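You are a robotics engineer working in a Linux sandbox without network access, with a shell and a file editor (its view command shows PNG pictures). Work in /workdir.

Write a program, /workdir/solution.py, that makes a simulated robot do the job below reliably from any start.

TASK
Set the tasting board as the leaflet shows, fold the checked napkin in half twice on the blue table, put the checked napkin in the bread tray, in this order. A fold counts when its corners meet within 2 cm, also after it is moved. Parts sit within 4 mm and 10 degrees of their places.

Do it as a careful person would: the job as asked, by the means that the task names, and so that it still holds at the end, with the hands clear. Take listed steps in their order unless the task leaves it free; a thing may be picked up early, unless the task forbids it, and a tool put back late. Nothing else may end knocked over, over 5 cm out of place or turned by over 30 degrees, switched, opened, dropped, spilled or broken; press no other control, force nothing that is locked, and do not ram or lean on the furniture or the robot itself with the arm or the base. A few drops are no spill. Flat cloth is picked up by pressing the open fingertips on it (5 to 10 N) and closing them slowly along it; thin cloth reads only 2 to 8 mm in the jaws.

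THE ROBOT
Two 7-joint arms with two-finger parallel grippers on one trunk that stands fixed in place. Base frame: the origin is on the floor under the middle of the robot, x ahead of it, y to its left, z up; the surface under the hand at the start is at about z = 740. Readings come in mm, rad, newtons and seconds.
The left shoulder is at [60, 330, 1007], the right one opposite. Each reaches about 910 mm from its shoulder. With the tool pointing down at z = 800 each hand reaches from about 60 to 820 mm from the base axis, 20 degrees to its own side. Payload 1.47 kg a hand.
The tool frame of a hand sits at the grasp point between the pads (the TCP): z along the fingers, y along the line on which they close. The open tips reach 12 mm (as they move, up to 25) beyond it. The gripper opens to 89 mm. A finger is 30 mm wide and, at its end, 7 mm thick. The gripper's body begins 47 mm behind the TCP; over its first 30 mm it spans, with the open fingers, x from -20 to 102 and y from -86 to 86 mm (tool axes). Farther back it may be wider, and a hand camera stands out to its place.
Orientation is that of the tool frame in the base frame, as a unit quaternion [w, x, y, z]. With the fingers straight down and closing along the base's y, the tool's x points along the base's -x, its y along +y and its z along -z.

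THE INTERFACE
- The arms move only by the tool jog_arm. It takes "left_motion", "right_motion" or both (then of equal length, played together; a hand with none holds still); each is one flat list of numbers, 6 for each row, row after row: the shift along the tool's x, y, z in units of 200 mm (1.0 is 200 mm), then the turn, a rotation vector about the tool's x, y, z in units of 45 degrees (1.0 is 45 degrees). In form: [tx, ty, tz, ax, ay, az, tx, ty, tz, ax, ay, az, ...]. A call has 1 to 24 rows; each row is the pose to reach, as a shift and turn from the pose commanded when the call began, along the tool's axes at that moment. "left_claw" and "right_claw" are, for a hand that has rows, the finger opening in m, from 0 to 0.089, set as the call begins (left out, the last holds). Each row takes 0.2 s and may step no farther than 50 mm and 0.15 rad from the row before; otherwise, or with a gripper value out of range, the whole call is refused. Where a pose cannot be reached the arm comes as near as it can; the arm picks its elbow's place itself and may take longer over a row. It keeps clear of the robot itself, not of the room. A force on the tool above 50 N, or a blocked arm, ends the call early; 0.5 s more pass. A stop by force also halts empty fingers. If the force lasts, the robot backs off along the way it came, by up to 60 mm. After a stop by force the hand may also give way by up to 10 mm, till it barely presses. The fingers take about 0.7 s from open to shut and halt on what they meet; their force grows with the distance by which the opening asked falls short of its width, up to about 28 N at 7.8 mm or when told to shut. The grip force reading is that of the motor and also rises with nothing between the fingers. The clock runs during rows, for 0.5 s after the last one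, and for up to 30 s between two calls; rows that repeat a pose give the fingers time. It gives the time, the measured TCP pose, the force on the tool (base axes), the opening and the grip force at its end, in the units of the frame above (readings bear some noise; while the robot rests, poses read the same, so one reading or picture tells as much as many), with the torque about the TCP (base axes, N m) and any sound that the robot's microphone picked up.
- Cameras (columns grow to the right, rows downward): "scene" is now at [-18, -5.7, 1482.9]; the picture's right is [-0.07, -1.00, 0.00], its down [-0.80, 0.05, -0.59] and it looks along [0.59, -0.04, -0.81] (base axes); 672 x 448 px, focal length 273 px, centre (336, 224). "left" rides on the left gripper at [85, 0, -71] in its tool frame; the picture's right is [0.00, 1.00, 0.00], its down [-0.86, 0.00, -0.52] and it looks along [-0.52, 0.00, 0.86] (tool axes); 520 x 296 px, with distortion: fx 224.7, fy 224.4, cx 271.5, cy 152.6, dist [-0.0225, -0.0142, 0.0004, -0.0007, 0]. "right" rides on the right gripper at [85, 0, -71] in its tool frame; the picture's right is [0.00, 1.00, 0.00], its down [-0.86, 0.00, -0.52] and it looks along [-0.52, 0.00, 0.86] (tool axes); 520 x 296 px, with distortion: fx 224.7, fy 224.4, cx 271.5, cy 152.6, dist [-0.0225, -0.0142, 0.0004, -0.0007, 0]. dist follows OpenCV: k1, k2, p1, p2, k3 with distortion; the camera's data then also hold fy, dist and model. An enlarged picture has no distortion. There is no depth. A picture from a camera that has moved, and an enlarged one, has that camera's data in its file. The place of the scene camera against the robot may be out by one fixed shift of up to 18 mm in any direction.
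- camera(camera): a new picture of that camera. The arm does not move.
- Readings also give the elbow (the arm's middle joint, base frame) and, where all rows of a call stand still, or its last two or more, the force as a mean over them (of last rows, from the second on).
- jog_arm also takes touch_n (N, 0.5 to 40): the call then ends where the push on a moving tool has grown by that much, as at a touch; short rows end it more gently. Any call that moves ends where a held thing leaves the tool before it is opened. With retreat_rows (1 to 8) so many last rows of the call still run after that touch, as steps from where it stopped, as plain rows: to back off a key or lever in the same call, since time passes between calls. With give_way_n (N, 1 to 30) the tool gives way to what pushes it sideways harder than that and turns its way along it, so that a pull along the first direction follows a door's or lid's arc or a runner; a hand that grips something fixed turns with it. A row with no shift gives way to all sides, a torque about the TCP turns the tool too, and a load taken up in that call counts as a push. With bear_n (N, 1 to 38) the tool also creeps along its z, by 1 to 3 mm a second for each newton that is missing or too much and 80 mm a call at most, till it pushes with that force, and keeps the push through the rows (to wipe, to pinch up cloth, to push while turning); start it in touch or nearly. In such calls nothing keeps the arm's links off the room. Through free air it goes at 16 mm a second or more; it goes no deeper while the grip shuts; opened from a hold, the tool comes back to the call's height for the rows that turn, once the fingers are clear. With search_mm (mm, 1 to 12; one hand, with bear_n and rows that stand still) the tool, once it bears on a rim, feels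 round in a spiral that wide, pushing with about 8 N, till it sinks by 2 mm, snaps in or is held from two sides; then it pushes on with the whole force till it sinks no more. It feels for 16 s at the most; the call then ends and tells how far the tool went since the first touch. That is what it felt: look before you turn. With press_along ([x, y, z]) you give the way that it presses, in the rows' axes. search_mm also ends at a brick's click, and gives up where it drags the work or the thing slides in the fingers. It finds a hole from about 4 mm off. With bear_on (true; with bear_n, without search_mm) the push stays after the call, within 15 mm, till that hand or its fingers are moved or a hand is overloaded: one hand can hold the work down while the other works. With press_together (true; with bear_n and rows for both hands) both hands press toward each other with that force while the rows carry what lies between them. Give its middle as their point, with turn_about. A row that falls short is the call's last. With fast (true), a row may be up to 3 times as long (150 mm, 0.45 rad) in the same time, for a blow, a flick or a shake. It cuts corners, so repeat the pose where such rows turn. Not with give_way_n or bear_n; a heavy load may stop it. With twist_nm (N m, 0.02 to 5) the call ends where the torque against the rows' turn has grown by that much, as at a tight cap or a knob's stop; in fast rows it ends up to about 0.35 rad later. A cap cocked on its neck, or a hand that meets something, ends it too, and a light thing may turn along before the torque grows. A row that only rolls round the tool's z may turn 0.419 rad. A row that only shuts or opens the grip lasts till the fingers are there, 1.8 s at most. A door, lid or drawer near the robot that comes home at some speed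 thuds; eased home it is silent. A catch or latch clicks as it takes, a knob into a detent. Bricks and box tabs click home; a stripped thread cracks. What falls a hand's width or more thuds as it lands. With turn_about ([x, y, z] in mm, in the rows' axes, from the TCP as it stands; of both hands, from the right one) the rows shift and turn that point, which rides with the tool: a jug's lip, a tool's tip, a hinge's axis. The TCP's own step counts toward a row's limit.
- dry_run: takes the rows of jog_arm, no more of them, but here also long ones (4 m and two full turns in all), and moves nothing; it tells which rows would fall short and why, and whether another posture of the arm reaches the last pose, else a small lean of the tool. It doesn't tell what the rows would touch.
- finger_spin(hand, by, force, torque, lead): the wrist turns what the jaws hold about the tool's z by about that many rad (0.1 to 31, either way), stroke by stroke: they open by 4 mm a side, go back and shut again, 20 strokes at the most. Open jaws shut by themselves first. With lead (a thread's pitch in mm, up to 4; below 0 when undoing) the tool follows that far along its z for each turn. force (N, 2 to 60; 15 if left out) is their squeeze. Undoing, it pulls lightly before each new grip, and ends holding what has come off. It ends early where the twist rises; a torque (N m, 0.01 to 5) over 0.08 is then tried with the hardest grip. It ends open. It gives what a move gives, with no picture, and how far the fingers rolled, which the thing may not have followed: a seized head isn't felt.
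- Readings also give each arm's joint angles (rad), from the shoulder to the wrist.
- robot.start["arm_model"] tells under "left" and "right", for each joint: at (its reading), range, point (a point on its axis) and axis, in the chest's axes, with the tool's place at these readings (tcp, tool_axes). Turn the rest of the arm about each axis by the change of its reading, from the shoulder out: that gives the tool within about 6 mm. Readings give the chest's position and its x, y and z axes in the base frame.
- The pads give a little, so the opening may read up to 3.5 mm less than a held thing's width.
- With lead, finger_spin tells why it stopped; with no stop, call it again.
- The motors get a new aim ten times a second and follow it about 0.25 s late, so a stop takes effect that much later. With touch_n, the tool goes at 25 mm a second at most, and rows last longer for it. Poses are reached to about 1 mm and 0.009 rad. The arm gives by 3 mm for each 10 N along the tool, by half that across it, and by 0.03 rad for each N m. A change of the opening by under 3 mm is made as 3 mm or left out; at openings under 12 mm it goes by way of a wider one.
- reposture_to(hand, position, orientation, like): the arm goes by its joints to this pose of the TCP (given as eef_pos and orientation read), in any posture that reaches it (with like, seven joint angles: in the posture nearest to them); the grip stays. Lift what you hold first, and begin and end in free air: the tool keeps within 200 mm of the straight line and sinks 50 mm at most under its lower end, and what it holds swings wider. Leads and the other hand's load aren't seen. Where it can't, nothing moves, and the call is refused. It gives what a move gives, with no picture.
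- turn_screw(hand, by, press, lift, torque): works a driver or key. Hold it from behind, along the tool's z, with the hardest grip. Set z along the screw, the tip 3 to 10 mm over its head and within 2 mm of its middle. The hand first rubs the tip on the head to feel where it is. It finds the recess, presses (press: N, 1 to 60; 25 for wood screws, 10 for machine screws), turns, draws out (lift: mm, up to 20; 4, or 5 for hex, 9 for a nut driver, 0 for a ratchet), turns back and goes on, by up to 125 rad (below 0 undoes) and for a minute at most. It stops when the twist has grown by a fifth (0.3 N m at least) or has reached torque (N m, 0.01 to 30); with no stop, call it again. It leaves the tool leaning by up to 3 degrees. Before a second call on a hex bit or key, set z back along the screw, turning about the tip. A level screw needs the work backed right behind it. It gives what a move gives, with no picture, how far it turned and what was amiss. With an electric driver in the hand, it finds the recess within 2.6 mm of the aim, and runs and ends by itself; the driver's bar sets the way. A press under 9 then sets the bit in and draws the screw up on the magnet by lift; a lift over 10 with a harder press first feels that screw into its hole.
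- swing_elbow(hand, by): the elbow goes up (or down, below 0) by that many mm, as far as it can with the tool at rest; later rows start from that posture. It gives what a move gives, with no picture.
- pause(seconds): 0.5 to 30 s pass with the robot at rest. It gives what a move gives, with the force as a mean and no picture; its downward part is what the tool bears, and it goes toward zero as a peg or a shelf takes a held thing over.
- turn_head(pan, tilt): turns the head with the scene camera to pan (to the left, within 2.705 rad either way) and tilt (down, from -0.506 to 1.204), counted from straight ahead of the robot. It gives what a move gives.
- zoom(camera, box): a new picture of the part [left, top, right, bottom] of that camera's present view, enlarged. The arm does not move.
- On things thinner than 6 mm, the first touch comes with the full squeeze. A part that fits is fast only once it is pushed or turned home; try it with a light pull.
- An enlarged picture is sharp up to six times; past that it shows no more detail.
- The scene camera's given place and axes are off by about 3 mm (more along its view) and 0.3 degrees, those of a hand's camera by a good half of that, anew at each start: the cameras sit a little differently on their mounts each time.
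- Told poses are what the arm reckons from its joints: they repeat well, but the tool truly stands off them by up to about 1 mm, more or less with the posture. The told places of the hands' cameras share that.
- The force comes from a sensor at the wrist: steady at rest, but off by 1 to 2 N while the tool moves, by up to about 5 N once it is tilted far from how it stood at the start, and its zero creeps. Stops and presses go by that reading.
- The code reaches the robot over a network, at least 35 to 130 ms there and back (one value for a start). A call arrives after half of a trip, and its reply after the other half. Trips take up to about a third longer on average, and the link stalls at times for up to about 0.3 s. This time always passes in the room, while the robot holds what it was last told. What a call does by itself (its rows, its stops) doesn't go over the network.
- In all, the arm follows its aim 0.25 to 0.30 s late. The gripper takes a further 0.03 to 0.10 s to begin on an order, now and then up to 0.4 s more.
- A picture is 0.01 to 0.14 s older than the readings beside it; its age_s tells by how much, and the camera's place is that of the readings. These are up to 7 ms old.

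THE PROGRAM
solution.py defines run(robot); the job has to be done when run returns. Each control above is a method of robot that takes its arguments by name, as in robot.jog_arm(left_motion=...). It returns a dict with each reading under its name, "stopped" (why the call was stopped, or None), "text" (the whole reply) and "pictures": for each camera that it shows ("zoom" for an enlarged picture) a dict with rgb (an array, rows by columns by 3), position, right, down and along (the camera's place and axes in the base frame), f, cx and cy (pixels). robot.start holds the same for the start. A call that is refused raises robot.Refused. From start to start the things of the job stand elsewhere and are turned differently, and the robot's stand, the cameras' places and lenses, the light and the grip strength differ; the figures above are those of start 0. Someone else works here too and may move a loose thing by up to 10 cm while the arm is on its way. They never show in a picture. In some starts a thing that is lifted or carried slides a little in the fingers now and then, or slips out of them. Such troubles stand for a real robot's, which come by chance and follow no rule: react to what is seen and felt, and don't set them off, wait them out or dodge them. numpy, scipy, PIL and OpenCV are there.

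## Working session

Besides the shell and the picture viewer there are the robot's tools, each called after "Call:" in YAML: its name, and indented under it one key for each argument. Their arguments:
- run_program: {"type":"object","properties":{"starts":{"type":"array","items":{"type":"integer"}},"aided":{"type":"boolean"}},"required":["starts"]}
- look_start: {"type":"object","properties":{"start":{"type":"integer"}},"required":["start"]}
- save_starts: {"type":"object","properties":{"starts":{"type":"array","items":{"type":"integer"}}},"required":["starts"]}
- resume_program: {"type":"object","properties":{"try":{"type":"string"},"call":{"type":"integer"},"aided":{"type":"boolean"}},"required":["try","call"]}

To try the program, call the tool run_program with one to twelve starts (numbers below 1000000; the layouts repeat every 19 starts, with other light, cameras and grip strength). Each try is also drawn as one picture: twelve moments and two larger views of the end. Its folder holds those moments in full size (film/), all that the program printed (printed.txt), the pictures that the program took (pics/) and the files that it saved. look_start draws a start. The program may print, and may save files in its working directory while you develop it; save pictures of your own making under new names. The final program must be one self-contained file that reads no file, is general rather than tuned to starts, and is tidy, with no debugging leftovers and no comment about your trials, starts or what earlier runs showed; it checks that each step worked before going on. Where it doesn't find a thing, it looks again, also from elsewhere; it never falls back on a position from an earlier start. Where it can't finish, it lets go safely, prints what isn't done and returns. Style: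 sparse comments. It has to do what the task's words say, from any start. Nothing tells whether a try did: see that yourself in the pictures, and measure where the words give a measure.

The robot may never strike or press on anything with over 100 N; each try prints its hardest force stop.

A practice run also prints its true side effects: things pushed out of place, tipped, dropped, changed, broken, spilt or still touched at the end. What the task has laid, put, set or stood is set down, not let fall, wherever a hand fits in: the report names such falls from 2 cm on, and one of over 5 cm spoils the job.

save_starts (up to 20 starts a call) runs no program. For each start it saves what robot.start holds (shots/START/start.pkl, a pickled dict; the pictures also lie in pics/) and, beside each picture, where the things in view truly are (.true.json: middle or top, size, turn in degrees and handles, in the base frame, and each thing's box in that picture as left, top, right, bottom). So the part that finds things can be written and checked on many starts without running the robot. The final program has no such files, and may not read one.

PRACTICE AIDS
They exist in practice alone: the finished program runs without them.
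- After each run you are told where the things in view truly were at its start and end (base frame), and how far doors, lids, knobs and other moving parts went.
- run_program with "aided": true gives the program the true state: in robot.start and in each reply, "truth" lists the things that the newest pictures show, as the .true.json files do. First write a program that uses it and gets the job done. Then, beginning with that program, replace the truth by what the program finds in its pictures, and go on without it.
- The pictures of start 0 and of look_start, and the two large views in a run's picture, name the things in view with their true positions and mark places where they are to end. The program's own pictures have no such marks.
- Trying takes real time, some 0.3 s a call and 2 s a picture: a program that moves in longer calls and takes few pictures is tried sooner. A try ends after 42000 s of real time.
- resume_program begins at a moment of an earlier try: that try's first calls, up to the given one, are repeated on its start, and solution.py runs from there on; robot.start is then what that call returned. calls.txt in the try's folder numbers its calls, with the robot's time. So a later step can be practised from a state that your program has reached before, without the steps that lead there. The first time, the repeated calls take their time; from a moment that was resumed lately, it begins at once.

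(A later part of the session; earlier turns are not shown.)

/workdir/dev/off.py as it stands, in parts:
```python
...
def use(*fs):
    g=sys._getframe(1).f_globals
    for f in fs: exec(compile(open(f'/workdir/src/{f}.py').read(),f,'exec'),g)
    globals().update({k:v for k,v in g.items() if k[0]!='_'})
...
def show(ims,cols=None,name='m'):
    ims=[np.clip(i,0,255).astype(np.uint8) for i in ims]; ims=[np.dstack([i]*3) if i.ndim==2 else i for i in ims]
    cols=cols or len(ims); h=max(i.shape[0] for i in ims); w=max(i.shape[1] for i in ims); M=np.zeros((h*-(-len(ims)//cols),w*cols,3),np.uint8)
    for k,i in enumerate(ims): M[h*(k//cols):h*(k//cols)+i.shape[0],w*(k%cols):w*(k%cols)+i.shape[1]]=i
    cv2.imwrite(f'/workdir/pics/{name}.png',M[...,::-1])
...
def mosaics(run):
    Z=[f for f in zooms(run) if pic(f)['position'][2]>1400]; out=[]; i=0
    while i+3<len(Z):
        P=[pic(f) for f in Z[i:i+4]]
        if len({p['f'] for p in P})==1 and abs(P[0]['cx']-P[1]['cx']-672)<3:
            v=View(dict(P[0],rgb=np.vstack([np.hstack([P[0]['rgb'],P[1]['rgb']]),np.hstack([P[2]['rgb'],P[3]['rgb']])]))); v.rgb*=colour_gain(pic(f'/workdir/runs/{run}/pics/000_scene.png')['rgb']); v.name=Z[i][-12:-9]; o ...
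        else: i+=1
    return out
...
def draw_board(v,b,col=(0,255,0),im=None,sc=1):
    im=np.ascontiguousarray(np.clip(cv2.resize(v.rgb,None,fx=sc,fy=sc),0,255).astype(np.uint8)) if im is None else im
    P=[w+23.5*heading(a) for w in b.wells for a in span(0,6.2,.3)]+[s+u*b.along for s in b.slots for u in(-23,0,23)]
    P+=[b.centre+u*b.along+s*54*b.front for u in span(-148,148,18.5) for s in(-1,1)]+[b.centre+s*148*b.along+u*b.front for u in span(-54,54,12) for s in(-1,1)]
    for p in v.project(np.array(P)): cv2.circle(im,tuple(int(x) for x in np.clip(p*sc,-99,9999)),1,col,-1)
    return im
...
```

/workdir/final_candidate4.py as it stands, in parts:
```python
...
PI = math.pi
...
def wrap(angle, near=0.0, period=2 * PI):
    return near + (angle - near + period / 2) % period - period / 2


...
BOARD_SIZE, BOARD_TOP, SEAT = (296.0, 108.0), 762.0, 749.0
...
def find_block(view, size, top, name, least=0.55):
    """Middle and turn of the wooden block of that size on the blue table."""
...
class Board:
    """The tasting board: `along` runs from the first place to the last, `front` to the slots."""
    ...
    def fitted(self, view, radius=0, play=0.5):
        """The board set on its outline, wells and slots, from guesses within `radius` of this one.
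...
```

```bash
cd /workdir && cat src/core.py src/main.py; cat dev/off.py
```

```text
"""Set the tasting board, fold the napkin in half twice and put it in the bread tray.

Lengths are in mm and angles in rad, in the base frame.
"""
import contextlib
import itertools
import math

import cv2
import numpy as np
from scipy import ndimage, sparse
from scipy.sparse.csgraph import dijkstra
from scipy.spatial import KDTree
from scipy.spatial.transform import Rotation

PI = math.pi
X, Y, UP = np.eye(3)
HANDS = L, R = "left", "right"
TABLE = 740.0
OPEN = 89.0  # the widest opening
SHUT = 24.6  # how far the shut fingertips stand beyond the TCP
SHOULDERS = {"left": np.array([60.0, 330.0, 1007.0]), "right": np.array([60.0, -330.0, 1007.0])}
ELBOW_OUT = [-0.25, -0.55, -0.6, 2.48, -0.33, 1.15]


class Failed(Exception):
    """A step that could not be done."""


# ---------------------------------------------------------------- geometry

def unit(v):
    v = np.array(v, float)
    return v / np.linalg.norm(v)


def heading(angle):
    return np.array([math.cos(angle), math.sin(angle), 0.0])


def bearing(v):
    return math.atan2(v[1], v[0])


def at_height(p, z):
    return np.array([p[0], p[1], z], float)


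def apart(p, q):
    return np.linalg.norm(np.asarray(p)[..., :2] - np.asarray(q)[..., :2], axis=-1)


def wrap(angle, near=0.0, period=2 * PI):
    return near + (angle - near + period / 2) % period - period / 2


def pose(p, yaw, lean=(0.0, 0.0)):
    """Tool pose: place, turn about the vertical and the way in which the fingertips swing.

    At yaw 0 the jaws close along y and the hand's camera is on the robot's side.
    """
    return np.array([p[0], p[1], p[2], yaw, lean[0], lean[1]], float)


def shifted(P, offset):
    return P + np.r_[offset, np.zeros(6 - len(offset))]


def axes(P):
    tilt = Rotation.from_rotvec([P[5], -P[4], 0.0])
    return (tilt * Rotation.from_rotvec([0.0, 0.0, P[3]])).as_matrix() @ np.diag([-1.0, 1.0, -1.0])


def tip_reach(opening):
    """How far the fingertips stand beyond the TCP."""
    return float(np.interp(opening, [0, 10, 20, 30, 40, 50, 60, 70, 89],
                           [SHUT, 25.2, 25.3, 25.0, 24.3, 23.2, 21.4, 19.0, 12.5]))


def middle_yaw(p):
    """The yaw in the middle of the right wrist's range at p."""
    return PI + 0.2 + bearing(p[:3] - SHOULDERS["right"])


def wrist_yaw(yaw, p):
    return wrap(yaw, middle_yaw(p))


def within_reach(hand, p, yaw, below=0.0, lean=np.zeros(3)):
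    """The pose with the point `below` the TCP at p, leaning farther outward as the reach demands."""
    out = unit(at_height(p - SHOULDERS[hand], 0))
    for more in span(0, 0.4, 0.005):
        P, outward = pose(p, yaw, lean + more * out), lean @ out + more
        down = axes(P)[:, 2]
        wrist = p - (below + 247) * down - 76 * (out * math.cos(outward) + UP * math.sin(outward))
        if np.linalg.norm(wrist - SHOULDERS[hand]) < 632:
            break
    return shifted(P, -below * down)


def fingertips_at(p, yaw, opening, lean=(0.0, 0.0)):
    """The pose that puts the lowest edge of the fingertips at p."""
    P = pose(p, yaw, lean)
    tool = axes(P)
    corner = -13 * np.sign(tool[2, 0]) if abs(tool[2, 0]) > 0.03 else 0.0
    return shifted(P, -tool @ [corner, 0, tip_reach(opening)])


# ---------------------------------------------------------------- pictures

class View:
    """A picture with its camera's place, corrected by `shift`."""

    def __init__(self, picture, shift=0.0, camera=None):
        self.camera = camera
        self.rgb = np.asarray(picture["rgb"], np.float32)
        self.eye = np.array(picture["position"], float) + shift
        self.axes = np.array([picture[k] for k in ("right", "down", "along")], float)
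        self.focus = np.array([picture["f"], picture.get("fy") or picture["f"]], float)
        self.centre = np.array([picture["cx"], picture["cy"]], float)
        self.dist = picture.get("dist")

    def project(self, points):
        d = (np.asarray(points, float) - self.eye) @ self.axes.T
        x, y = np.moveaxis(d[..., :2] / np.maximum(d[..., 2:], 1e-3), -1, 0)
        if self.dist is not None:
            k1, k2, p1, p2, k3 = self.dist
            r2 = np.minimum(x * x + y * y, 2.5)
            k = 1 + r2 * (k1 + r2 * (k2 + r2 * k3))
            x, y = (x * k + 2 * p1 * x * y + p2 * (r2 + 2 * x * x),
                    y * k + p1 * (r2 + 2 * y * y) + 2 * p2 * x * y)
        return np.stack([x, y], -1) * self.focus + self.centre

    def at_height(self, p, z):
        """The point at height z that is seen in the same direction as p."""
        return self.eye + (p - self.eye) * (z - self.eye[2]) / (p[..., 2:] - self.eye[2])

    def sees(self, points, margin=1.0):
        uv = self.project(points)
        return np.all((uv >= margin) & (uv <= np.array(self.rgb.shape[1::-1]) - margin), -1)

    def sample(self, points, image=None):
        """What the picture shows at a two-dimensional array of points; zero outside it."""
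        uv = np.clip(self.project(points) - 0.5, -9, 9999).astype(np.float32)
        return cv2.remap(self.rgb if image is None else image, uv[..., 0], uv[..., 1], cv2.INTER_LINEAR)


def grid(origin, u, us, v, vs):
    """Points origin + u * us[i] + v * vs[j], indexed [i, j]."""
    return origin + np.asarray(us)[:, None, None] * u + np.asarray(vs)[None, :, None] * v


def span(low, high, step=1.0):
    return np.arange(low, high + step / 2, step)


def peak(values):
    """Fractional index of the largest value."""
    i = int(np.argmax(values))
    if 0 < i < len(values) - 1:
        a, b, c = values[i - 1:i + 2]
        if a - 2 * b + c < 0:
            return i + 0.5 * (a - c) / (a - 2 * b + c)
    return float(i)


def robust_solve(A, b, scale):
    """Least squares that discounts rows which are off by more than `scale`."""
    w = np.ones(len(b))
    for s in scale * np.array([8, 4, 2, 1, 1, 1]):
        x = np.linalg.lstsq(A * w[:, None], b * w, rcond=None)[0]
        w = 1 / (1 + ((A @ x - b) / s) ** 2)
    return x, np.abs(A @ x - b) < scale


def channels(rgb):
    return np.moveaxis(rgb + 3, -1, 0)


def fingertip_shift(view, pictures):
    """Error of a hand camera's told place, from the outline of the open pads; all in tool axes."""
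    half, tip = OPEN / 2, tip_reach(OPEN)
    marks = []
    for s in (-1, 1):
        marks += [([x, s * half, tip], -s * Y, X) for x in span(-10, 10, 2)]
        marks += [([-15, s * half, tip - z], -X, UP) for z in span(6, 26, 2)]
        marks += [([14.1, s * (half + y), tip - 0.9], unit(X + UP), Y) for y in span(2.5, 5.5, 0.5)]
    points, outward, along = (np.array(m) for m in zip(*marks))
    normals = np.array([unit(n) for n in np.cross(along, points - view.eye)])
    slant, steps = -(normals * outward).sum(1), span(-14, 14, 0.1)
    colours = np.log([view.sample(points[:, None] + steps[:, None] * outward[:, None], rgb) + 8 for rgb in pictures])
    edge = np.sqrt(np.linalg.norm(ndimage.gaussian_filter1d(colours, 4, axis=2, order=1), axis=3)).mean(0)
    shifts = np.array(list(itertools.product(span(-8, 8, 0.5), span(-6, 6, 0.5), span(-11, 11, 0.5))))
    places = np.clip(np.round(10 * (shifts @ normals.T / slant + 14)), 0, len(steps) - 1).astype(int)
    best = places[np.argmax(np.minimum(edge, 0.2)[np.arange(len(marks)), places].sum(1))]
    found = np.array([peak(e * (np.abs(steps - steps[i]) < 1.2)) for e, i in zip(edge, best)]) / 10 - 14
    shift, good = robust_solve(normals, found * slant, 0.25)
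    return shift, good.mean()


def colour_gain(rgb):
    """Channel gains that take out a camera's colour cast, with the blue table as the reference."""
    smooth = cv2.GaussianBlur(np.asarray(rgb, np.float32), (0, 0), 1.5)
    blueness = np.log((smooth[..., 2] + 20) / (smooth[..., 0] + 20))
    table = np.median(smooth[blueness > np.percentile(blueness, 97) - 0.12], 0)
    return np.array([40, 52, 72], np.float32) / np.maximum(table, 5)


# ---------------------------------------------------------------- the robot

class Arms:
    """Moves the hands by poses in the base frame and takes calibrated pictures."""

    def __init__(self, robot):
        self.robot = robot
        self.last = robot.start
        self.yaw = {h: PI + s * self.last[h + "_joint angles"][6] for h, s in zip(HANDS, (1, -1))}
        self.lens = {c: self.last["pictures"][c] for c in HANDS + ("scene",)}
        self.gain = {c: colour_gain(p["rgb"]) for c, p in self.lens.items()}
        self.shift = {c: np.zeros(3) for c in self.lens}
        self.asked = {h: self.width(h) for h in HANDS}
        self.mount, self.open_jaws, self.sightings = {}, {}, []
        for h in HANDS:
            view, tool = View(self.lens[h]), self.tool(h)
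            self.mount[h] = ((view.eye - self.tcp(h)) @ tool, view.axes @ tool)
            self.open_jaws[h] = [view.rgb]

    def tcp(self, hand):
        return np.array(self.last[hand + "_eef_pos"], float)

    def tool(self, hand):
        w, x, y, z = self.last[hand + "_orientation"]
        return Rotation.from_quat([x, y, z, w]).as_matrix()

    def width(self, hand):
        return self.last[hand + "_width"]

    def holds(self, hand):
        return self.width(hand) > self.asked[hand] + (3 if self.asked[hand] else 1)

    def force(self, hand):
        return np.array(self.last[hand + "_wrist_force"], float)

    def torque(self, hand):
        return np.array(self.last[hand + "_ft_torque"], float) * 1000

    def pose(self, hand):
        tool = self.tool(hand)
        down = tool[:, 2]
        lean = down[:2] * math.acos(np.clip(-down[2], -1, 1)) / max(math.hypot(*down[:2]), 1e-9)
        upright = Rotation.from_rotvec([-lean[1], lean[0], 0]).apply(-tool[:, 0])
        self.yaw[hand] = wrap(bearing(upright), self.yaw[hand])
        return pose(self.tcp(hand), self.yaw[hand], lean)

    def rows(self, hand, path):
        tcp, tool = self.tcp(hand), self.tool(hand)
        rows = [np.r_[(P[:3] - tcp) @ tool / 200, Rotation.from_matrix(tool.T @ axes(P)).as_rotvec() / (PI / 4)]
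                for P in path]
        return [float(v) for v in np.ravel(rows)]

    def play(self, paths, claws=None, retries=2, **options):
        """Runs equally long paths, a pose for each row. Returns why they were stopped, or None."""
        call = dict(options)
        for h, path in paths.items():
            call[h + "_motion"] = self.rows(h, path[:24])
            if claws and h in claws:
                call[h + "_claw"], self.asked[h] = claws[h] / 1000, claws[h]
        self.last = self.robot.jog_arm(**call)
        off = np.array([[(np.linalg.norm(self.tcp(h) - P[:3]), 50 * np.linalg.norm(self.tool(h) - axes(P)))
                         for P in path[:24]] for h, path in paths.items()]).max(0)
        reached = off[-1].max() < 12
        done = len(off) if reached else np.argmin(off.sum(1))
        for h, path in paths.items():
            self.yaw[h] = path[min(done, len(off) - 1)][3]
        if self.last["stopped"]:
            if not options:
                raise Failed(f"an arm was stopped: {self.last['stopped']}")
            return self.last["stopped"]
        if not (reached or options or retries):
            raise Failed("an arm does not reach its goal")
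        rest = {h: path[24 if options else done:] for h, path in paths.items()}
        return self.play(rest, claws, retries - (not reached), **options) if all(rest.values()) else None

    def follow(self, routes, claws=None, step=40.0, rest=0, **options):
        """Takes the hands together through their waypoints, then waits for `rest` rows."""
        now = {h: self.pose(h) for h in routes}
        paths = {h: [] for h in routes}
        for goals in zip(*routes.values()):
            change = {h: g - now[h] for h, g in zip(routes, goals)}
            count = max(math.ceil(max(np.linalg.norm(c[:3]) / step, (abs(c[3]) + np.linalg.norm(c[4:])) / 0.13, 1))
                        for c in change.values())
            for h, c in change.items():
                paths[h] += [now[h] + c * i / count for i in range(1, count + 1)]
                now[h] = now[h] + c
        return self.play({h: p + p[-1:] * rest for h, p in paths.items()}, claws, **options)

    def move(self, goals, claws=None, **options):
        return self.follow({h: [g] for h, g in goals.items()}, claws, **options)

    def shift_by(self, hands, offset, claws=None, **options):
        return self.move({h: shifted(self.pose(h), offset) for h in hands}, claws, **options)

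    def grip(self, claws, rest=3):
        self.shift_by(claws, [0, 0, 0], claws, rest=rest)

    def touch_down(self, goals):
        """Lowers the hands, one after the other, till the fingertips touch."""
        self.move({h: shifted(P, 11 * UP) for h, P in goals.items()})
        for h, P in goals.items():
            if not self.move({h: shifted(P, -10 * UP)}, touch_n=2.5):
                raise Failed("no surface under the fingertips")

    def park(self, hands=HANDS, yaws=None):
        """Takes the hands up and to the sides, out of the scene camera's way."""
        routes = {}
        for h in hands:
            now = self.pose(h)
            aside = pose([260, 600 if h == L else -600, 960], (yaws or {}).get(h, PI))
            routes[h] = [pose(at_height(now, max(now[2], 900)), now[3]), aside]
        with contextlib.suppress(Failed):
            self.follow(routes)
        for h, (_, aside) in routes.items():
            if abs(self.last[h + "_joint angles"][0] - ELBOW_OUT[0]) > 0.3 or apart(self.tcp(h), aside) > 12:
                roll = (aside[3] - PI) * (1 if h == L else -1) - 0.64
                with contextlib.suppress(self.robot.Refused):
                    self.last = self.robot.reposture_to(
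                        hand=h, position=aside[:3].tolist(), like=ELBOW_OUT + [float(roll)],
                        orientation=np.roll(Rotation.from_matrix(axes(aside)).as_quat(), 1).tolist())
            if apart(self.tcp(h), aside) > 12:
                raise Failed(f"the {h} arm does not get out of the way")
            self.yaw[h] = aside[3]

    def look(self, camera, around=None, radius=0.0, tiles=1):
        """A picture; if `around` is given, enlarged to what lies within `radius` of those points."""
        guess = View(self.lens[camera], self.shift[camera])
        if camera in HANDS:
            place, turn = self.mount[camera]
            guess.eye = self.tcp(camera) + self.tool(camera) @ (place + self.shift[camera])
            guess.axes = turn @ self.tool(camera).T
        if around is None:
            picture = self.robot.camera(camera=camera)["pictures"][camera]
        else:
            square = np.reshape(around, (-1, 1, 3)) + radius * np.array([X + Y, X - Y, Y - X, -X - Y])
            size = np.array(guess.rgb.shape[1::-1])
            uv = np.clip(guess.project(square).reshape(-1, 2), 0, size)
            share = np.clip((np.ptp(uv, axis=0) / size).max(), 1 / 6, 1) / tiles
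            grain = math.gcd(*size) if tiles > 1 else size[0]
            tile = np.round(size * math.ceil(share * grain) / grain)
            first = np.clip((uv.min(0) + uv.max(0) - tile * tiles) // 2, 0, size - tile * tiles)
            boxes = [[np.r_[first + tile * [i, j], first + tile * [i + 1, j + 1]].astype(int).tolist()
                      for i in range(tiles)] for j in range(tiles)]
            parts = [[self.robot.zoom(camera=camera, box=b)["pictures"]["zoom"] for b in row] for row in boxes]
            picture = dict(parts[0][0], rgb=np.vstack([np.hstack([p["rgb"] for p in row]) for row in parts]))
        shift = self.tool(camera) @ self.shift[camera] if camera in HANDS else self.shift[camera]
        view = View(picture, shift, camera)
        view.rgb *= self.gain[camera]
        return view

    def find(self, finder, hand, ys, view=None):
        """What `finder` makes of the scene camera's picture or, failing that, of the hand's from high up at `ys`."""
        try:
            return finder(view or self.look("scene"))
        except Failed:
            for y in ys:
                self.move({hand: pose([500, y + 150, 1130], 1.5 * PI)}, {hand: OPEN}, rest=2)
                try:
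                    with contextlib.suppress(Failed):
                        return finder(self.look(hand))
                finally:
                    self.park([hand])
            raise

    def calibrate_hand(self, hand):
        """Ties a hand's camera to its fingertips, by this and all earlier pictures of the wide open jaws."""
        self.open_jaws[hand].append(self.look(hand).rgb)
        view = View(self.lens[hand])
        view.eye, view.axes = self.mount[hand]
        shift, share = fingertip_shift(view, self.open_jaws[hand])
        if share > 0.4:
            self.shift[hand] = shift

    def calibrate_scene(self, view, seen, true):
        """Corrects the scene camera's place by all the points that a hand's camera has measured too."""
        if view.camera != "scene":
            return
        self.sightings += [(np.eye(3) - np.outer(*[unit(s - view.eye)] * 2), t) for s, t in zip(seen, true)]
        A = np.vstack([across for across, _ in self.sightings] + [0.03 * np.eye(3)])
        b = np.concatenate([across @ (p - view.eye) for across, p in self.sightings] + [np.zeros(3)])
        self.shift["scene"] = view.eye + robust_solve(A, b, 1.5)[0] - self.lens["scene"]["position"]


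# ---------------------------------------------------------------- the job

def run(robot):
    arms = Arms(robot)
    to_do = ["set the tasting board", "fold the napkin", "put the napkin in the tray"]
    try:
        arms.park([L])
        set_board(arms)
        to_do.pop(0)
        angle = fold_napkin(arms)
        to_do.pop(0)
        put_in_tray(arms, angle)
    except (Failed, robot.Refused) as problem:
        print(f"Stopped: {problem}. Not done: {', '.join(to_do)}.")
        with contextlib.suppress(Failed, robot.Refused):
            make_safe(arms)
            arms.park()
import sys,json,glob,math,numpy as np,cv2
sys.path.insert(0,'/workdir/dev')
def use(*fs):
    g=sys._getframe(1).f_globals
    for f in fs: exec(compile(open(f'/workdir/src/{f}.py').read(),f,'exec'),g)
    globals().update({k:v for k,v in g.items() if k[0]!='_'})
def pic(f):
    j=json.load(open(f[:-4]+'.json')); j['rgb']=cv2.imread(f)[...,::-1].copy(); return j
def zooms(run): return sorted(glob.glob(f'/workdir/runs/{run}/pics/*zoom.png'))
def view(f,cam,shift=0.0):
    v=View(pic(f),shift); v.rgb*=colour_gain(pic(f.rsplit('/',1)[0]+f'/000_{cam}.png')['rgb']); return v
def show(ims,cols=None,name='m'):
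    ims=[np.clip(i,0,255).astype(np.uint8) for i in ims]; ims=[np.dstack([i]*3) if i.ndim==2 else i for i in ims]
    cols=cols or len(ims); h=max(i.shape[0] for i in ims); w=max(i.shape[1] for i in ims); M=np.zeros((h*-(-len(ims)//cols),w*cols,3),np.uint8)
    for k,i in enumerate(ims): M[h*(k//cols):h*(k//cols)+i.shape[0],w*(k%cols):w*(k%cols)+i.shape[1]]=i
    cv2.imwrite(f'/workdir/pics/{name}.png',M[...,::-1])
MOUNT=np.array([[0,1,0],[-0.857,0,-0.516],[-0.516,0,0.857]])
def tool_of(v): 
    u,_,w=np.linalg.svd(v.axes.T@MOUNT); return u@w
def hand_view(f,shift):
    v=view(f,'right'); R=tool_of(v); tcp=v.eye-R@[85,0,-71]; v.eye=v.eye+R@shift; return v,tcp,R
def mosaics(run):
    Z=[f for f in zooms(run) if pic(f)['position'][2]>1400]; out=[]; i=0
    while i+3<len(Z):
        P=[pic(f) for f in Z[i:i+4]]
        if len({p['f'] for p in P})==1 and abs(P[0]['cx']-P[1]['cx']-672)<3:
            v=View(dict(P[0],rgb=np.vstack([np.hstack([P[0]['rgb'],P[1]['rgb']]),np.hstack([P[2]['rgb'],P[3]['rgb']])]))); v.rgb*=colour_gain(pic(f'/workdir/runs/{run}/pics/000_scene.png')['rgb']); v.name=Z[i][-12:-9]; out.append(v); i+=4
        else: i+=1
    return out
class Fake:
    def __init__(s,v): s.v=v
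    def park(s,*a,**k): pass
    def look(s,*a,**k): return s.v
    def find(s,f,h,y,v=None): return f(v or s.v)
def call_pics(run):
    """call number -> picture file"""
    out={}; Z=iter(sorted(f for f in glob.glob(f'/workdir/runs/{run}/pics/*.png') if '/000_' not in f))
    for l in open(f'/workdir/runs/{run}/log.txt'):
        w=l.split()
        if w[1] in('zoom','camera'): out[int(w[0])]=(next(Z),w[2])
    return out
def draw_board(v,b,col=(0,255,0),im=None,sc=1):
    im=np.ascontiguousarray(np.clip(cv2.resize(v.rgb,None,fx=sc,fy=sc),0,255).astype(np.uint8)) if im is None else im
    P=[w+23.5*heading(a) for w in b.wells for a in span(0,6.2,.3)]+[s+u*b.along for s in b.slots for u in(-23,0,23)]
    P+=[b.centre+u*b.along+s*54*b.front for u in span(-148,148,18.5) for s in(-1,1)]+[b.centre+s*148*b.along+u*b.front for u in span(-54,54,12) for s in(-1,1)]
    for p in v.project(np.array(P)): cv2.circle(im,tuple(int(x) for x in np.clip(p*sc,-99,9999)),1,col,-1)
    return im
def cal(run,hand='right',n=9):
    C=call_pics(run); f0=f'/workdir/runs/{run}/pics/000_{hand}.png'; v=view(f0,hand); T=tool_of(v); v.eye=np.array([85.,0,-71]); v.axes=v.axes@T
    fs=[f0]+[f for f,w in C.values() if ('calibrate' in w or 'middle_line' in w) and f.endswith(hand+'.png')][:2 if hand=='right' else 1]
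    return fingertip_shift(v,[view(f,hand).rgb for f in fs[:n]])
```

```bash
cd /workdir && cat > dev/t_226.py <<'E'
from off import *
use('core','cloth','sight','board')
run='187_start226'
M=mosaics(run); ims=[]
before=None
for v in M:
    try:
        c,a=find_block(v,BOARD_SIZE,BOARD_TOP,'board',0.0)
    except Failed as e: print('fb',e)
    guesses=[Board(c,wrap(a,before.angle,PI)),before] if before else [Board(c,a),Board(c,a+PI)]
    fits=[g.fitted(v,10,1.0) for g in guesses]
    b,s=max(fits,key=lambda f:f[1])
    try: find_block(v,BOARD_SIZE,BOARD_TOP,'board',0.4); ok=True
    except Failed: ok=False
    print(v.name,ok,c.round(),round(a,2),[round(f[1],1) for f in fits],b.centre.round(1),round(b.angle,3))
    before=b
    ims.append(draw_board(v,b,sc=0.6))
show(ims[-4:],2)
E
python dev/t_226.py; grep -n "" runs/187_start226/log.txt | sed -n 185,420p | cut -c1-170 | awk 'NR%1==0' | head -120
```

```text
007 True [ 696. -338.  762.] 1.26 [np.float64(108.0), np.float64(38.1)] [ 699.3 -339.   762. ] 1.229
019 True [ 700. -338.  762.] 1.26 [np.float64(102.4), np.float64(96.8)] [ 699.6 -337.9  762. ] 1.23
053 True [ 696. -338.  762.] 1.19 [np.float64(89.8), np.float64(81.2)] [ 699.5 -338.3  762. ] 1.23
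087 True [ 692. -334.  762.] 1.12 [np.float64(78.5), np.float64(79.1)] [ 699.8 -337.5  762. ] 1.23
147 True [ 688. -334.  762.] 1.19 [np.float64(58.5), np.float64(58.8)] [ 699.5 -337.6  762. ] 1.233
183 True [ 680. -330.  762.] 1.19 [np.float64(31.7), np.float64(45.9)] [ 697.8 -337.9  762. ] 1.242
209 True [ 680. -330.  762.] 1.19 [np.float64(33.8), np.float64(44.0)] [ 697.8 -337.6  762. ] 1.242
307 True [ 680. -330.  762.] 1.26 [np.float64(40.3), np.float64(42.4)] [ 699.  -338.1  762. ] 1.22
318 True [ 680. -334.  762.] 1.26 [np.float64(46.4), np.float64(44.8)] [ 697.1 -337.5  762. ] 1.232
348 True [ 680. -330.  762.] 1.26 [np.float64(40.3), np.float64(42.8)] [ 697.3 -336.9  762. ] 1.214
385 True [ 680. -330.  762.] 1.26 [np.float64(41.2), np.float64(34.3)] [ 696.9 -337.6  762. ] 1.229
395 True [ 680. -330.  762.] 1.26 [np.float64(40.9), np.float64(40.2)] [ 697.  -337.2  762. ] 1.229
185:185 jog_ar grip<look_at_slot<place_card<set_board | r [696.4, -451.2, 846.4] F[0.4, 0.3, -0.3] w20.8
186:186 zoom look<look_at_slot<place_card<set_board
187:187 jog_ar rise<travel<find_standing_card<pick_card | r [696.8, -451.4, 914.6] F[0.4, 0.6, 0.0] w20.8
188:188 jog_ar travel<find_standing_card<pick_card<place_card | r [468.0, -359.5, 916.0] F[0.6, 0.4, 0.0] w20.8
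189:189 jog_ar view_from<find_standing_card<pick_card<place_card | r [467.9, -361.7, 869.7] F[0.2, 0.3, -0.3] w20.8
190:190 zoom look<view_from<find_standing_card<pick_card
191:191 jog_ar rise<travel<look_at_card<lay_card_ready | r [467.8, -361.6, 915.1] F[0.4, 0.3, -0.8] w20.8
192:192 jog_ar travel<look_at_card<lay_card_ready<pick_card | r [468.1, -359.8, 915.4] F[0.0, 0.2, 0.2] w54.0
193:193 jog_ar look_at_card<lay_card_ready<pick_card<place_card | r [427.1, -360.6, 879.2] F[0.2, 0.3, -0.4] w54.0
194:194 zoom look<look_at_card<lay_card_ready<pick_card
195:195 jog_ar rise<travel<look_at_card<lay_card_ready | r [427.7, -361.2, 915.5] F[0.0, 0.4, -0.1] w54.0
196:196 jog_ar travel<look_at_card<lay_card_ready<pick_card | r [497.2, -380.1, 914.5] F[-0.1, 0.4, -0.1] w54.0
197:197 jog_ar look_at_card<lay_card_ready<pick_card<place_card | r [457.3, -380.3, 880.9] F[0.2, 0.2, -0.4] w54.0
198:198 zoom look<look_at_card<lay_card_ready<pick_card
199:199 jog_ar rise<travel<move_card<lay_card_ready | r [456.8, -380.6, 914.3] F[0.0, 0.1, -0.1] w54.0
200:200 jog_ar travel<move_card<lay_card_ready<pick_card | r [497.8, -380.8, 915.4] F[-0.2, 0.3, -0.7] w60.0
201:201 jog_ar grip_edges<move_card<lay_card_ready<pick_card | r [497.9, -381.6, 810.6] F[0.3, 0.3, -0.1] w60.0
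202:202 jog_ar touch_down<grip_edges<move_card<lay_card_ready | r [497.9, -380.8, 772.7] F[0.3, 0.3, -0.3] w60.0
203:203 jog_ar touch_down<grip_edges<move_card<lay_card_ready | r [497.0, -380.5, 761.2] F[0.2, 0.4, 0.3] w60.0 STOP stopped in row 1 (right hand): the force on the tool 
204:204 jog_ar grip_edges<move_card<lay_card_ready<pick_card | r [497.2, -380.5, 761.1] F[-0.4, 0.4, 2.6] w60.4
205:205 jog_ar grip_edges<move_card<lay_card_ready<pick_card | r [497.0, -380.5, 761.2] F[-0.1, 0.4, 0.5] w60.0
206:206 jog_ar grip<grip_edges<move_card<lay_card_ready | r [497.2, -380.6, 763.0] F[-1.1, 0.4, 4.3] w50.0
207:207 jog_ar move_card<lay_card_ready<pick_card<place_card | r [499.7, -300.5, 793.2] F[0.3, 0.3, -0.5] w50.0
208:208 jog_ar move_card<lay_card_ready<pick_card<place_card | r [500.3, -299.4, 795.2] F[0.3, 0.3, -0.3] w50.0
209:209 jog_ar move_card<lay_card_ready<pick_card<place_card | r [500.1, -300.0, 763.9] F[0.1, 0.4, -0.2] w50.0
210:210 jog_ar grip<move_card<lay_card_ready<pick_card | r [500.0, -300.1, 763.9] F[0.1, 0.3, -0.3] w60.0
211:211 jog_ar rise<travel<look_at_card<lay_card_ready | r [498.9, -299.9, 914.7] F[0.1, 0.1, -0.5] w60.0
212:212 jog_ar travel<look_at_card<lay_card_ready<pick_card | r [500.3, -299.6, 915.3] F[0.1, 0.6, -0.4] w54.0
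213:213 jog_ar look_at_card<lay_card_ready<pick_card<place_card | r [460.0, -300.1, 879.9] F[0.0, 0.3, -0.2] w54.0
214:214 zoom look<look_at_card<lay_card_ready<pick_card
215:215 jog_ar rise<travel<stand_card<pick_card | r [459.8, -300.2, 915.3] F[0.1, 0.3, -0.2] w54.0
216:216 jog_ar travel<stand_card<pick_card<place_card | r [499.8, -300.2, 914.4] F[-0.3, 0.1, -0.3] w54.0
217:217 jog_ar stand_card<pick_card<place_card<set_board | r [499.1, -288.6, 893.5] F[0.2, -0.3, 0.4] w54.0
218:218 jog_ar grip_edges<stand_card<pick_card<place_card | r [499.4, -287.7, 813.1] F[0.4, -0.1, 0.4] w54.0
219:219 jog_ar touch_down<grip_edges<stand_card<pick_card | r [498.4, -288.4, 774.0] F[0.0, -0.5, 0.2] w54.0
220:220 jog_ar touch_down<grip_edges<stand_card<pick_card | r [498.5, -288.2, 764.6] F[-0.1, -0.5, 1.5] w54.0 STOP stopped in row 1 (right hand): the force on the tool ch
221:221 jog_ar grip_edges<stand_card<pick_card<place_card | r [498.7, -288.2, 764.5] F[-0.6, 0.8, 3.1] w54.0
222:222 jog_ar grip_edges<stand_card<pick_card<place_card | r [498.7, -289.3, 764.6] F[0.1, 0.2, 0.8] w54.0
223:223 jog_ar grip<grip_edges<stand_card<pick_card | r [498.9, -289.3, 765.5] F[0.3, 0.5, 4.0] w44.0
224:224 jog_ar stand_card<pick_card<place_card<set_board | r [499.4, -324.6, 787.9] F[0.2, 0.7, -1.0] w44.0
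225:225 jog_ar stand_card<pick_card<place_card<set_board | r [499.7, -324.7, 776.0] F[0.2, 0.5, -0.4] w44.0 STOP stopped in row 6 (right hand): the force on the tool chan
226:226 jog_ar stand_card<pick_card<place_card<set_board | r [499.6, -324.2, 775.8] F[1.2, 0.7, 1.4] w44.0
227:227 jog_ar grip<stand_card<pick_card<place_card | r [499.0, -324.4, 774.6] F[0.3, 0.8, -1.4] w56.0
228:228 jog_ar stand_card<pick_card<place_card<set_board | r [499.1, -323.6, 845.5] F[0.2, 0.8, -1.1] w56.0
229:229 jog_ar rise<travel<find_standing_card<pick_card | r [498.8, -323.9, 913.8] F[0.5, 0.7, -0.2] w56.0
230:230 jog_ar travel<find_standing_card<pick_card<place_card | r [499.2, -299.6, 914.5] F[0.4, 0.4, -0.2] w22.0
231:231 jog_ar view_from<find_standing_card<pick_card<place_card | r [499.1, -300.0, 870.2] F[0.3, 0.5, -0.4] w22.0
232:232 zoom look<view_from<find_standing_card<pick_card
233:233 jog_ar view_from<find_standing_card<pick_card<place_card | r [500.3, -300.7, 845.4] F[0.4, 0.5, -0.3] w22.0
234:234 zoom look<view_from<find_standing_card<pick_card
235:235 jog_ar settle<pick_card<place_card<set_board | r [499.0, -301.0, 826.1] F[0.4, 0.4, -0.2] w22.0
236:236 jog_ar settle<pick_card<place_card<set_board | r [500.4, -301.0, 826.1] F[0.5, 0.3, -0.4] w22.0
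237:237 jog_ar settle<pick_card<place_card<set_board | r [500.4, -299.9, 826.3] F[0.4, 0.3, -0.4] w22.0
238:238 jog_ar settle<pick_card<place_card<set_board | r [499.2, -300.8, 826.0] F[0.1, 0.2, -0.3] w22.0
239:239 jog_ar pick_card<place_card<set_board | r [499.2, -300.2, 797.6] F[0.6, 0.4, -0.2] w22.0
240:240 jog_ar grip<pick_card<place_card<set_board | r [499.3, -300.0, 797.7] F[0.3, 0.2, -0.1] w2.8
241:241 jog_ar place_card<set_board | r [500.2, -300.7, 815.8] F[0.3, 0.6, -0.3] w2.8
242:242 jog_ar carry_along<place_card<set_board | r [566.0, -400.0, 812.1] F[0.2, 0.4, -0.5] w2.8
243:243 jog_ar carry_along<place_card<set_board | r [697.5, -460.6, 833.7] F[0.4, 0.6, -0.2] w2.8
244:244 jog_ar carry_along<place_card<set_board | r [703.2, -452.8, 833.8] F[0.1, 0.3, -0.5] w2.8
245:245 jog_ar insert_card<place_card<set_board | r [703.4, -452.9, 833.7] F[0.5, 0.6, -0.3] w2.8
246:246 camera look<insert_card<place_card<set_board
247:247 jog_ar settle<press_down<insert_card<place_card | r [704.7, -455.3, 831.5] F[0.4, 0.5, -0.5] w2.8
248:248 jog_ar settle<press_down<insert_card<place_card | r [704.7, -455.2, 831.5] F[0.3, 0.5, -0.5] w2.8
249:249 jog_ar settle<press_down<insert_card<place_card | r [705.0, -454.3, 831.6] F[0.2, 0.3, -0.4] w2.8
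250:250 jog_ar settle<press_down<insert_card<place_card | r [705.0, -454.3, 831.6] F[0.3, 0.4, -0.4] w2.8
251:251 jog_ar press_down<insert_card<place_card<set_board | r [705.5, -455.0, 819.7] F[0.5, 0.3, -0.1] w2.8 STOP stopped in row 5 (right hand): the force on the tool cha
252:252 jog_ar press_down<insert_card<place_card<set_board | r [706.1, -454.9, 819.3] F[-0.6, 0.8, 4.1] w2.8
253:253 zoom look<insert_card<place_card<set_board
254:254 jog_ar back_up<insert_card<place_card<set_board | r [705.0, -454.8, 819.6] F[0.4, 0.2, 0.1] w2.8
255:255 jog_ar settle<press_down<slot_in<insert_card | r [697.9, -450.9, 822.9] F[0.5, 0.4, -0.4] w2.8
256:256 jog_ar settle<press_down<slot_in<insert_card | r [698.0, -450.9, 822.8] F[0.6, 0.3, -0.4] w2.8
257:257 jog_ar settle<press_down<slot_in<insert_card | r [696.9, -452.2, 822.9] F[0.7, 0.5, -0.2] w2.8
258:258 jog_ar settle<press_down<slot_in<insert_card | r [698.0, -450.9, 822.9] F[0.6, 0.4, 0.0] w2.8
259:259 jog_ar press_down<slot_in<insert_card<place_card | r [698.1, -451.2, 806.5] F[0.5, 0.5, 0.3] w2.8 STOP stopped in row 6 (right hand): the force on the tool change
260:260 jog_ar press_down<slot_in<insert_card<place_card | r [698.5, -451.2, 806.4] F[-2.0, 0.8, 4.6] w2.8
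261:261 jog_ar place_card<set_board | r [701.8, -453.1, 806.4] F[-1.1, 0.5, 2.3] w2.8
262:262 jog_ar grip<place_card<set_board | r [701.9, -452.2, 805.5] F[0.5, 0.7, -0.5] w12.8
263:263 jog_ar look_at_slot<place_card<set_board | r [698.1, -452.6, 846.8] F[0.4, 0.5, -0.5] w12.8
264:264 jog_ar grip<look_at_slot<place_card<set_board | r [698.7, -452.6, 847.2] F[0.6, 0.4, -0.2] w22.0
265:265 zoom look<look_at_slot<place_card<set_board
266:266 jog_ar park<__init__<survey<set_board | r [258.8, -599.8, 958.5] F[0.0, 0.4, -0.8] w22.0
267:267 repost park<__init__<survey<set_board
268:268 zoom look<__init__<survey<set_board
269:269 zoom look<__init__<survey<set_board
270:270 zoom look<__init__<survey<set_board
271:271 zoom look<__init__<survey<set_board
272:272 jog_ar find<__init__<survey<set_board | r [500.9, -209.8, 1128.7] F[0.4, 0.3, -0.1] w88.8
273:273 camera look<find<__init__<survey
274:274 jog_ar park<find<__init__<survey | r [260.7, -599.7, 959.7] F[0.4, 0.4, -0.2] w88.8
275:275 jog_ar make_safe<set_board | l [259.5, 599.8, 960.0] F[0.0, 0.1, -0.1] w88.8
276:276 jog_ar make_safe<set_board | r [260.7, -599.8, 959.7] F[0.5, 0.4, -0.2] w88.8
277:277 jog_ar park<__init__<survey<set_board | r [259.2, -599.4, 960.0] F[0.7, 0.3, -0.2] w88.8
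278:278 zoom look<__init__<survey<set_board
279:279 zoom look<__init__<survey<set_board
280:280 zoom look<__init__<survey<set_board
281:281 zoom look<__init__<survey<set_board
282:282 jog_ar rise<travel<place_card<set_board | r [259.1, -600.7, 960.3] F[0.7, 0.4, -0.4] w88.8
283:283 jog_ar travel<place_card<set_board | r [719.0, -382.6, 914.2] F[0.4, 0.3, 0.3] w21.6
284:284 jog_ar look_at_slot<place_card<set_board | r [718.0, -381.2, 846.3] F[0.5, 0.4, -0.5] w21.6
285:285 jog_ar grip<look_at_slot<place_card<set_board | r [718.0, -381.2, 846.7] F[0.5, 0.5, -0.2] w21.6
286:286 zoom look<look_at_slot<place_card<set_board
287:287 jog_ar rise<travel<find_standing_card<pick_card | r [718.4, -381.0, 915.2] F[0.5, 0.4, -0.3] w21.6
288:288 jog_ar travel<find_standing_card<pick_card<place_card | r [410.4, -221.5, 917.0] F[0.1, 0.7, -0.2] w21.6
289:289 jog_ar view_from<find_standing_card<pick_card<place_card | r [411.4, -220.7, 870.0] F[0.3, 0.5, -0.2] w21.6
290:290 zoom look<view_from<find_standing_card<pick_card
291:291 jog_ar view_from<find_standing_card<pick_card<place_card | r [419.4, -225.8, 844.5] F[0.5, 0.3, -0.3] w21.6
292:292 zoom look<view_from<find_standing_card<pick_card
293:293 jog_ar settle<pick_card<place_card<set_board | r [419.9, -225.8, 831.1] F[0.4, 0.5, -0.6] w21.6
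294:294 jog_ar settle<pick_card<place_card<set_board | r [418.6, -226.9, 831.2] F[0.3, 0.2, -0.7] w21.6
295:295 jog_ar settle<pick_card<place_card<set_board | r [419.9, -225.5, 831.0] F[0.5, 0.4, -0.3] w21.6
296:296 jog_ar settle<pick_card<place_card<set_board | r [419.9, -225.6, 831.0] F[0.6, 0.2, -0.2] w21.6
297:297 jog_ar pick_card<place_card<set_board | r [419.4, -226.9, 802.9] F[0.3, 0.6, -0.3] w21.6
298:298 jog_ar grip<pick_card<place_card<set_board | r [419.6, -226.9, 803.1] F[1.2, 0.5, -0.1] w2.8
299:299 jog_ar place_card<set_board | r [419.2, -227.0, 821.7] F[0.4, 0.5, -0.6] w2.8
300:300 jog_ar carry_along<place_card<set_board | r [450.7, -229.5, 834.0] F[0.5, 0.4, -0.4] w0.0 STOP stopped in row 9 (right hand): the held thing left the tool; the co
301:301 jog_ar make_safe<set_board | l [259.6, 599.8, 960.0] F[-0.1, -0.1, -0.3] w88.8
302:302 jog_ar grip<make_safe<set_board | r [450.7, -229.5, 833.9] F[0.6, 0.5, -0.4] w24.0
303:303 jog_ar make_safe<set_board | r [450.1, -229.8, 915.2] F[0.5, 0.4, -0.5] w24.0
304:304 jog_ar park<__init__<survey<set_board | r [260.6, -600.5, 959.9] F[0.8, 0.2, -0.4] w24.0
```

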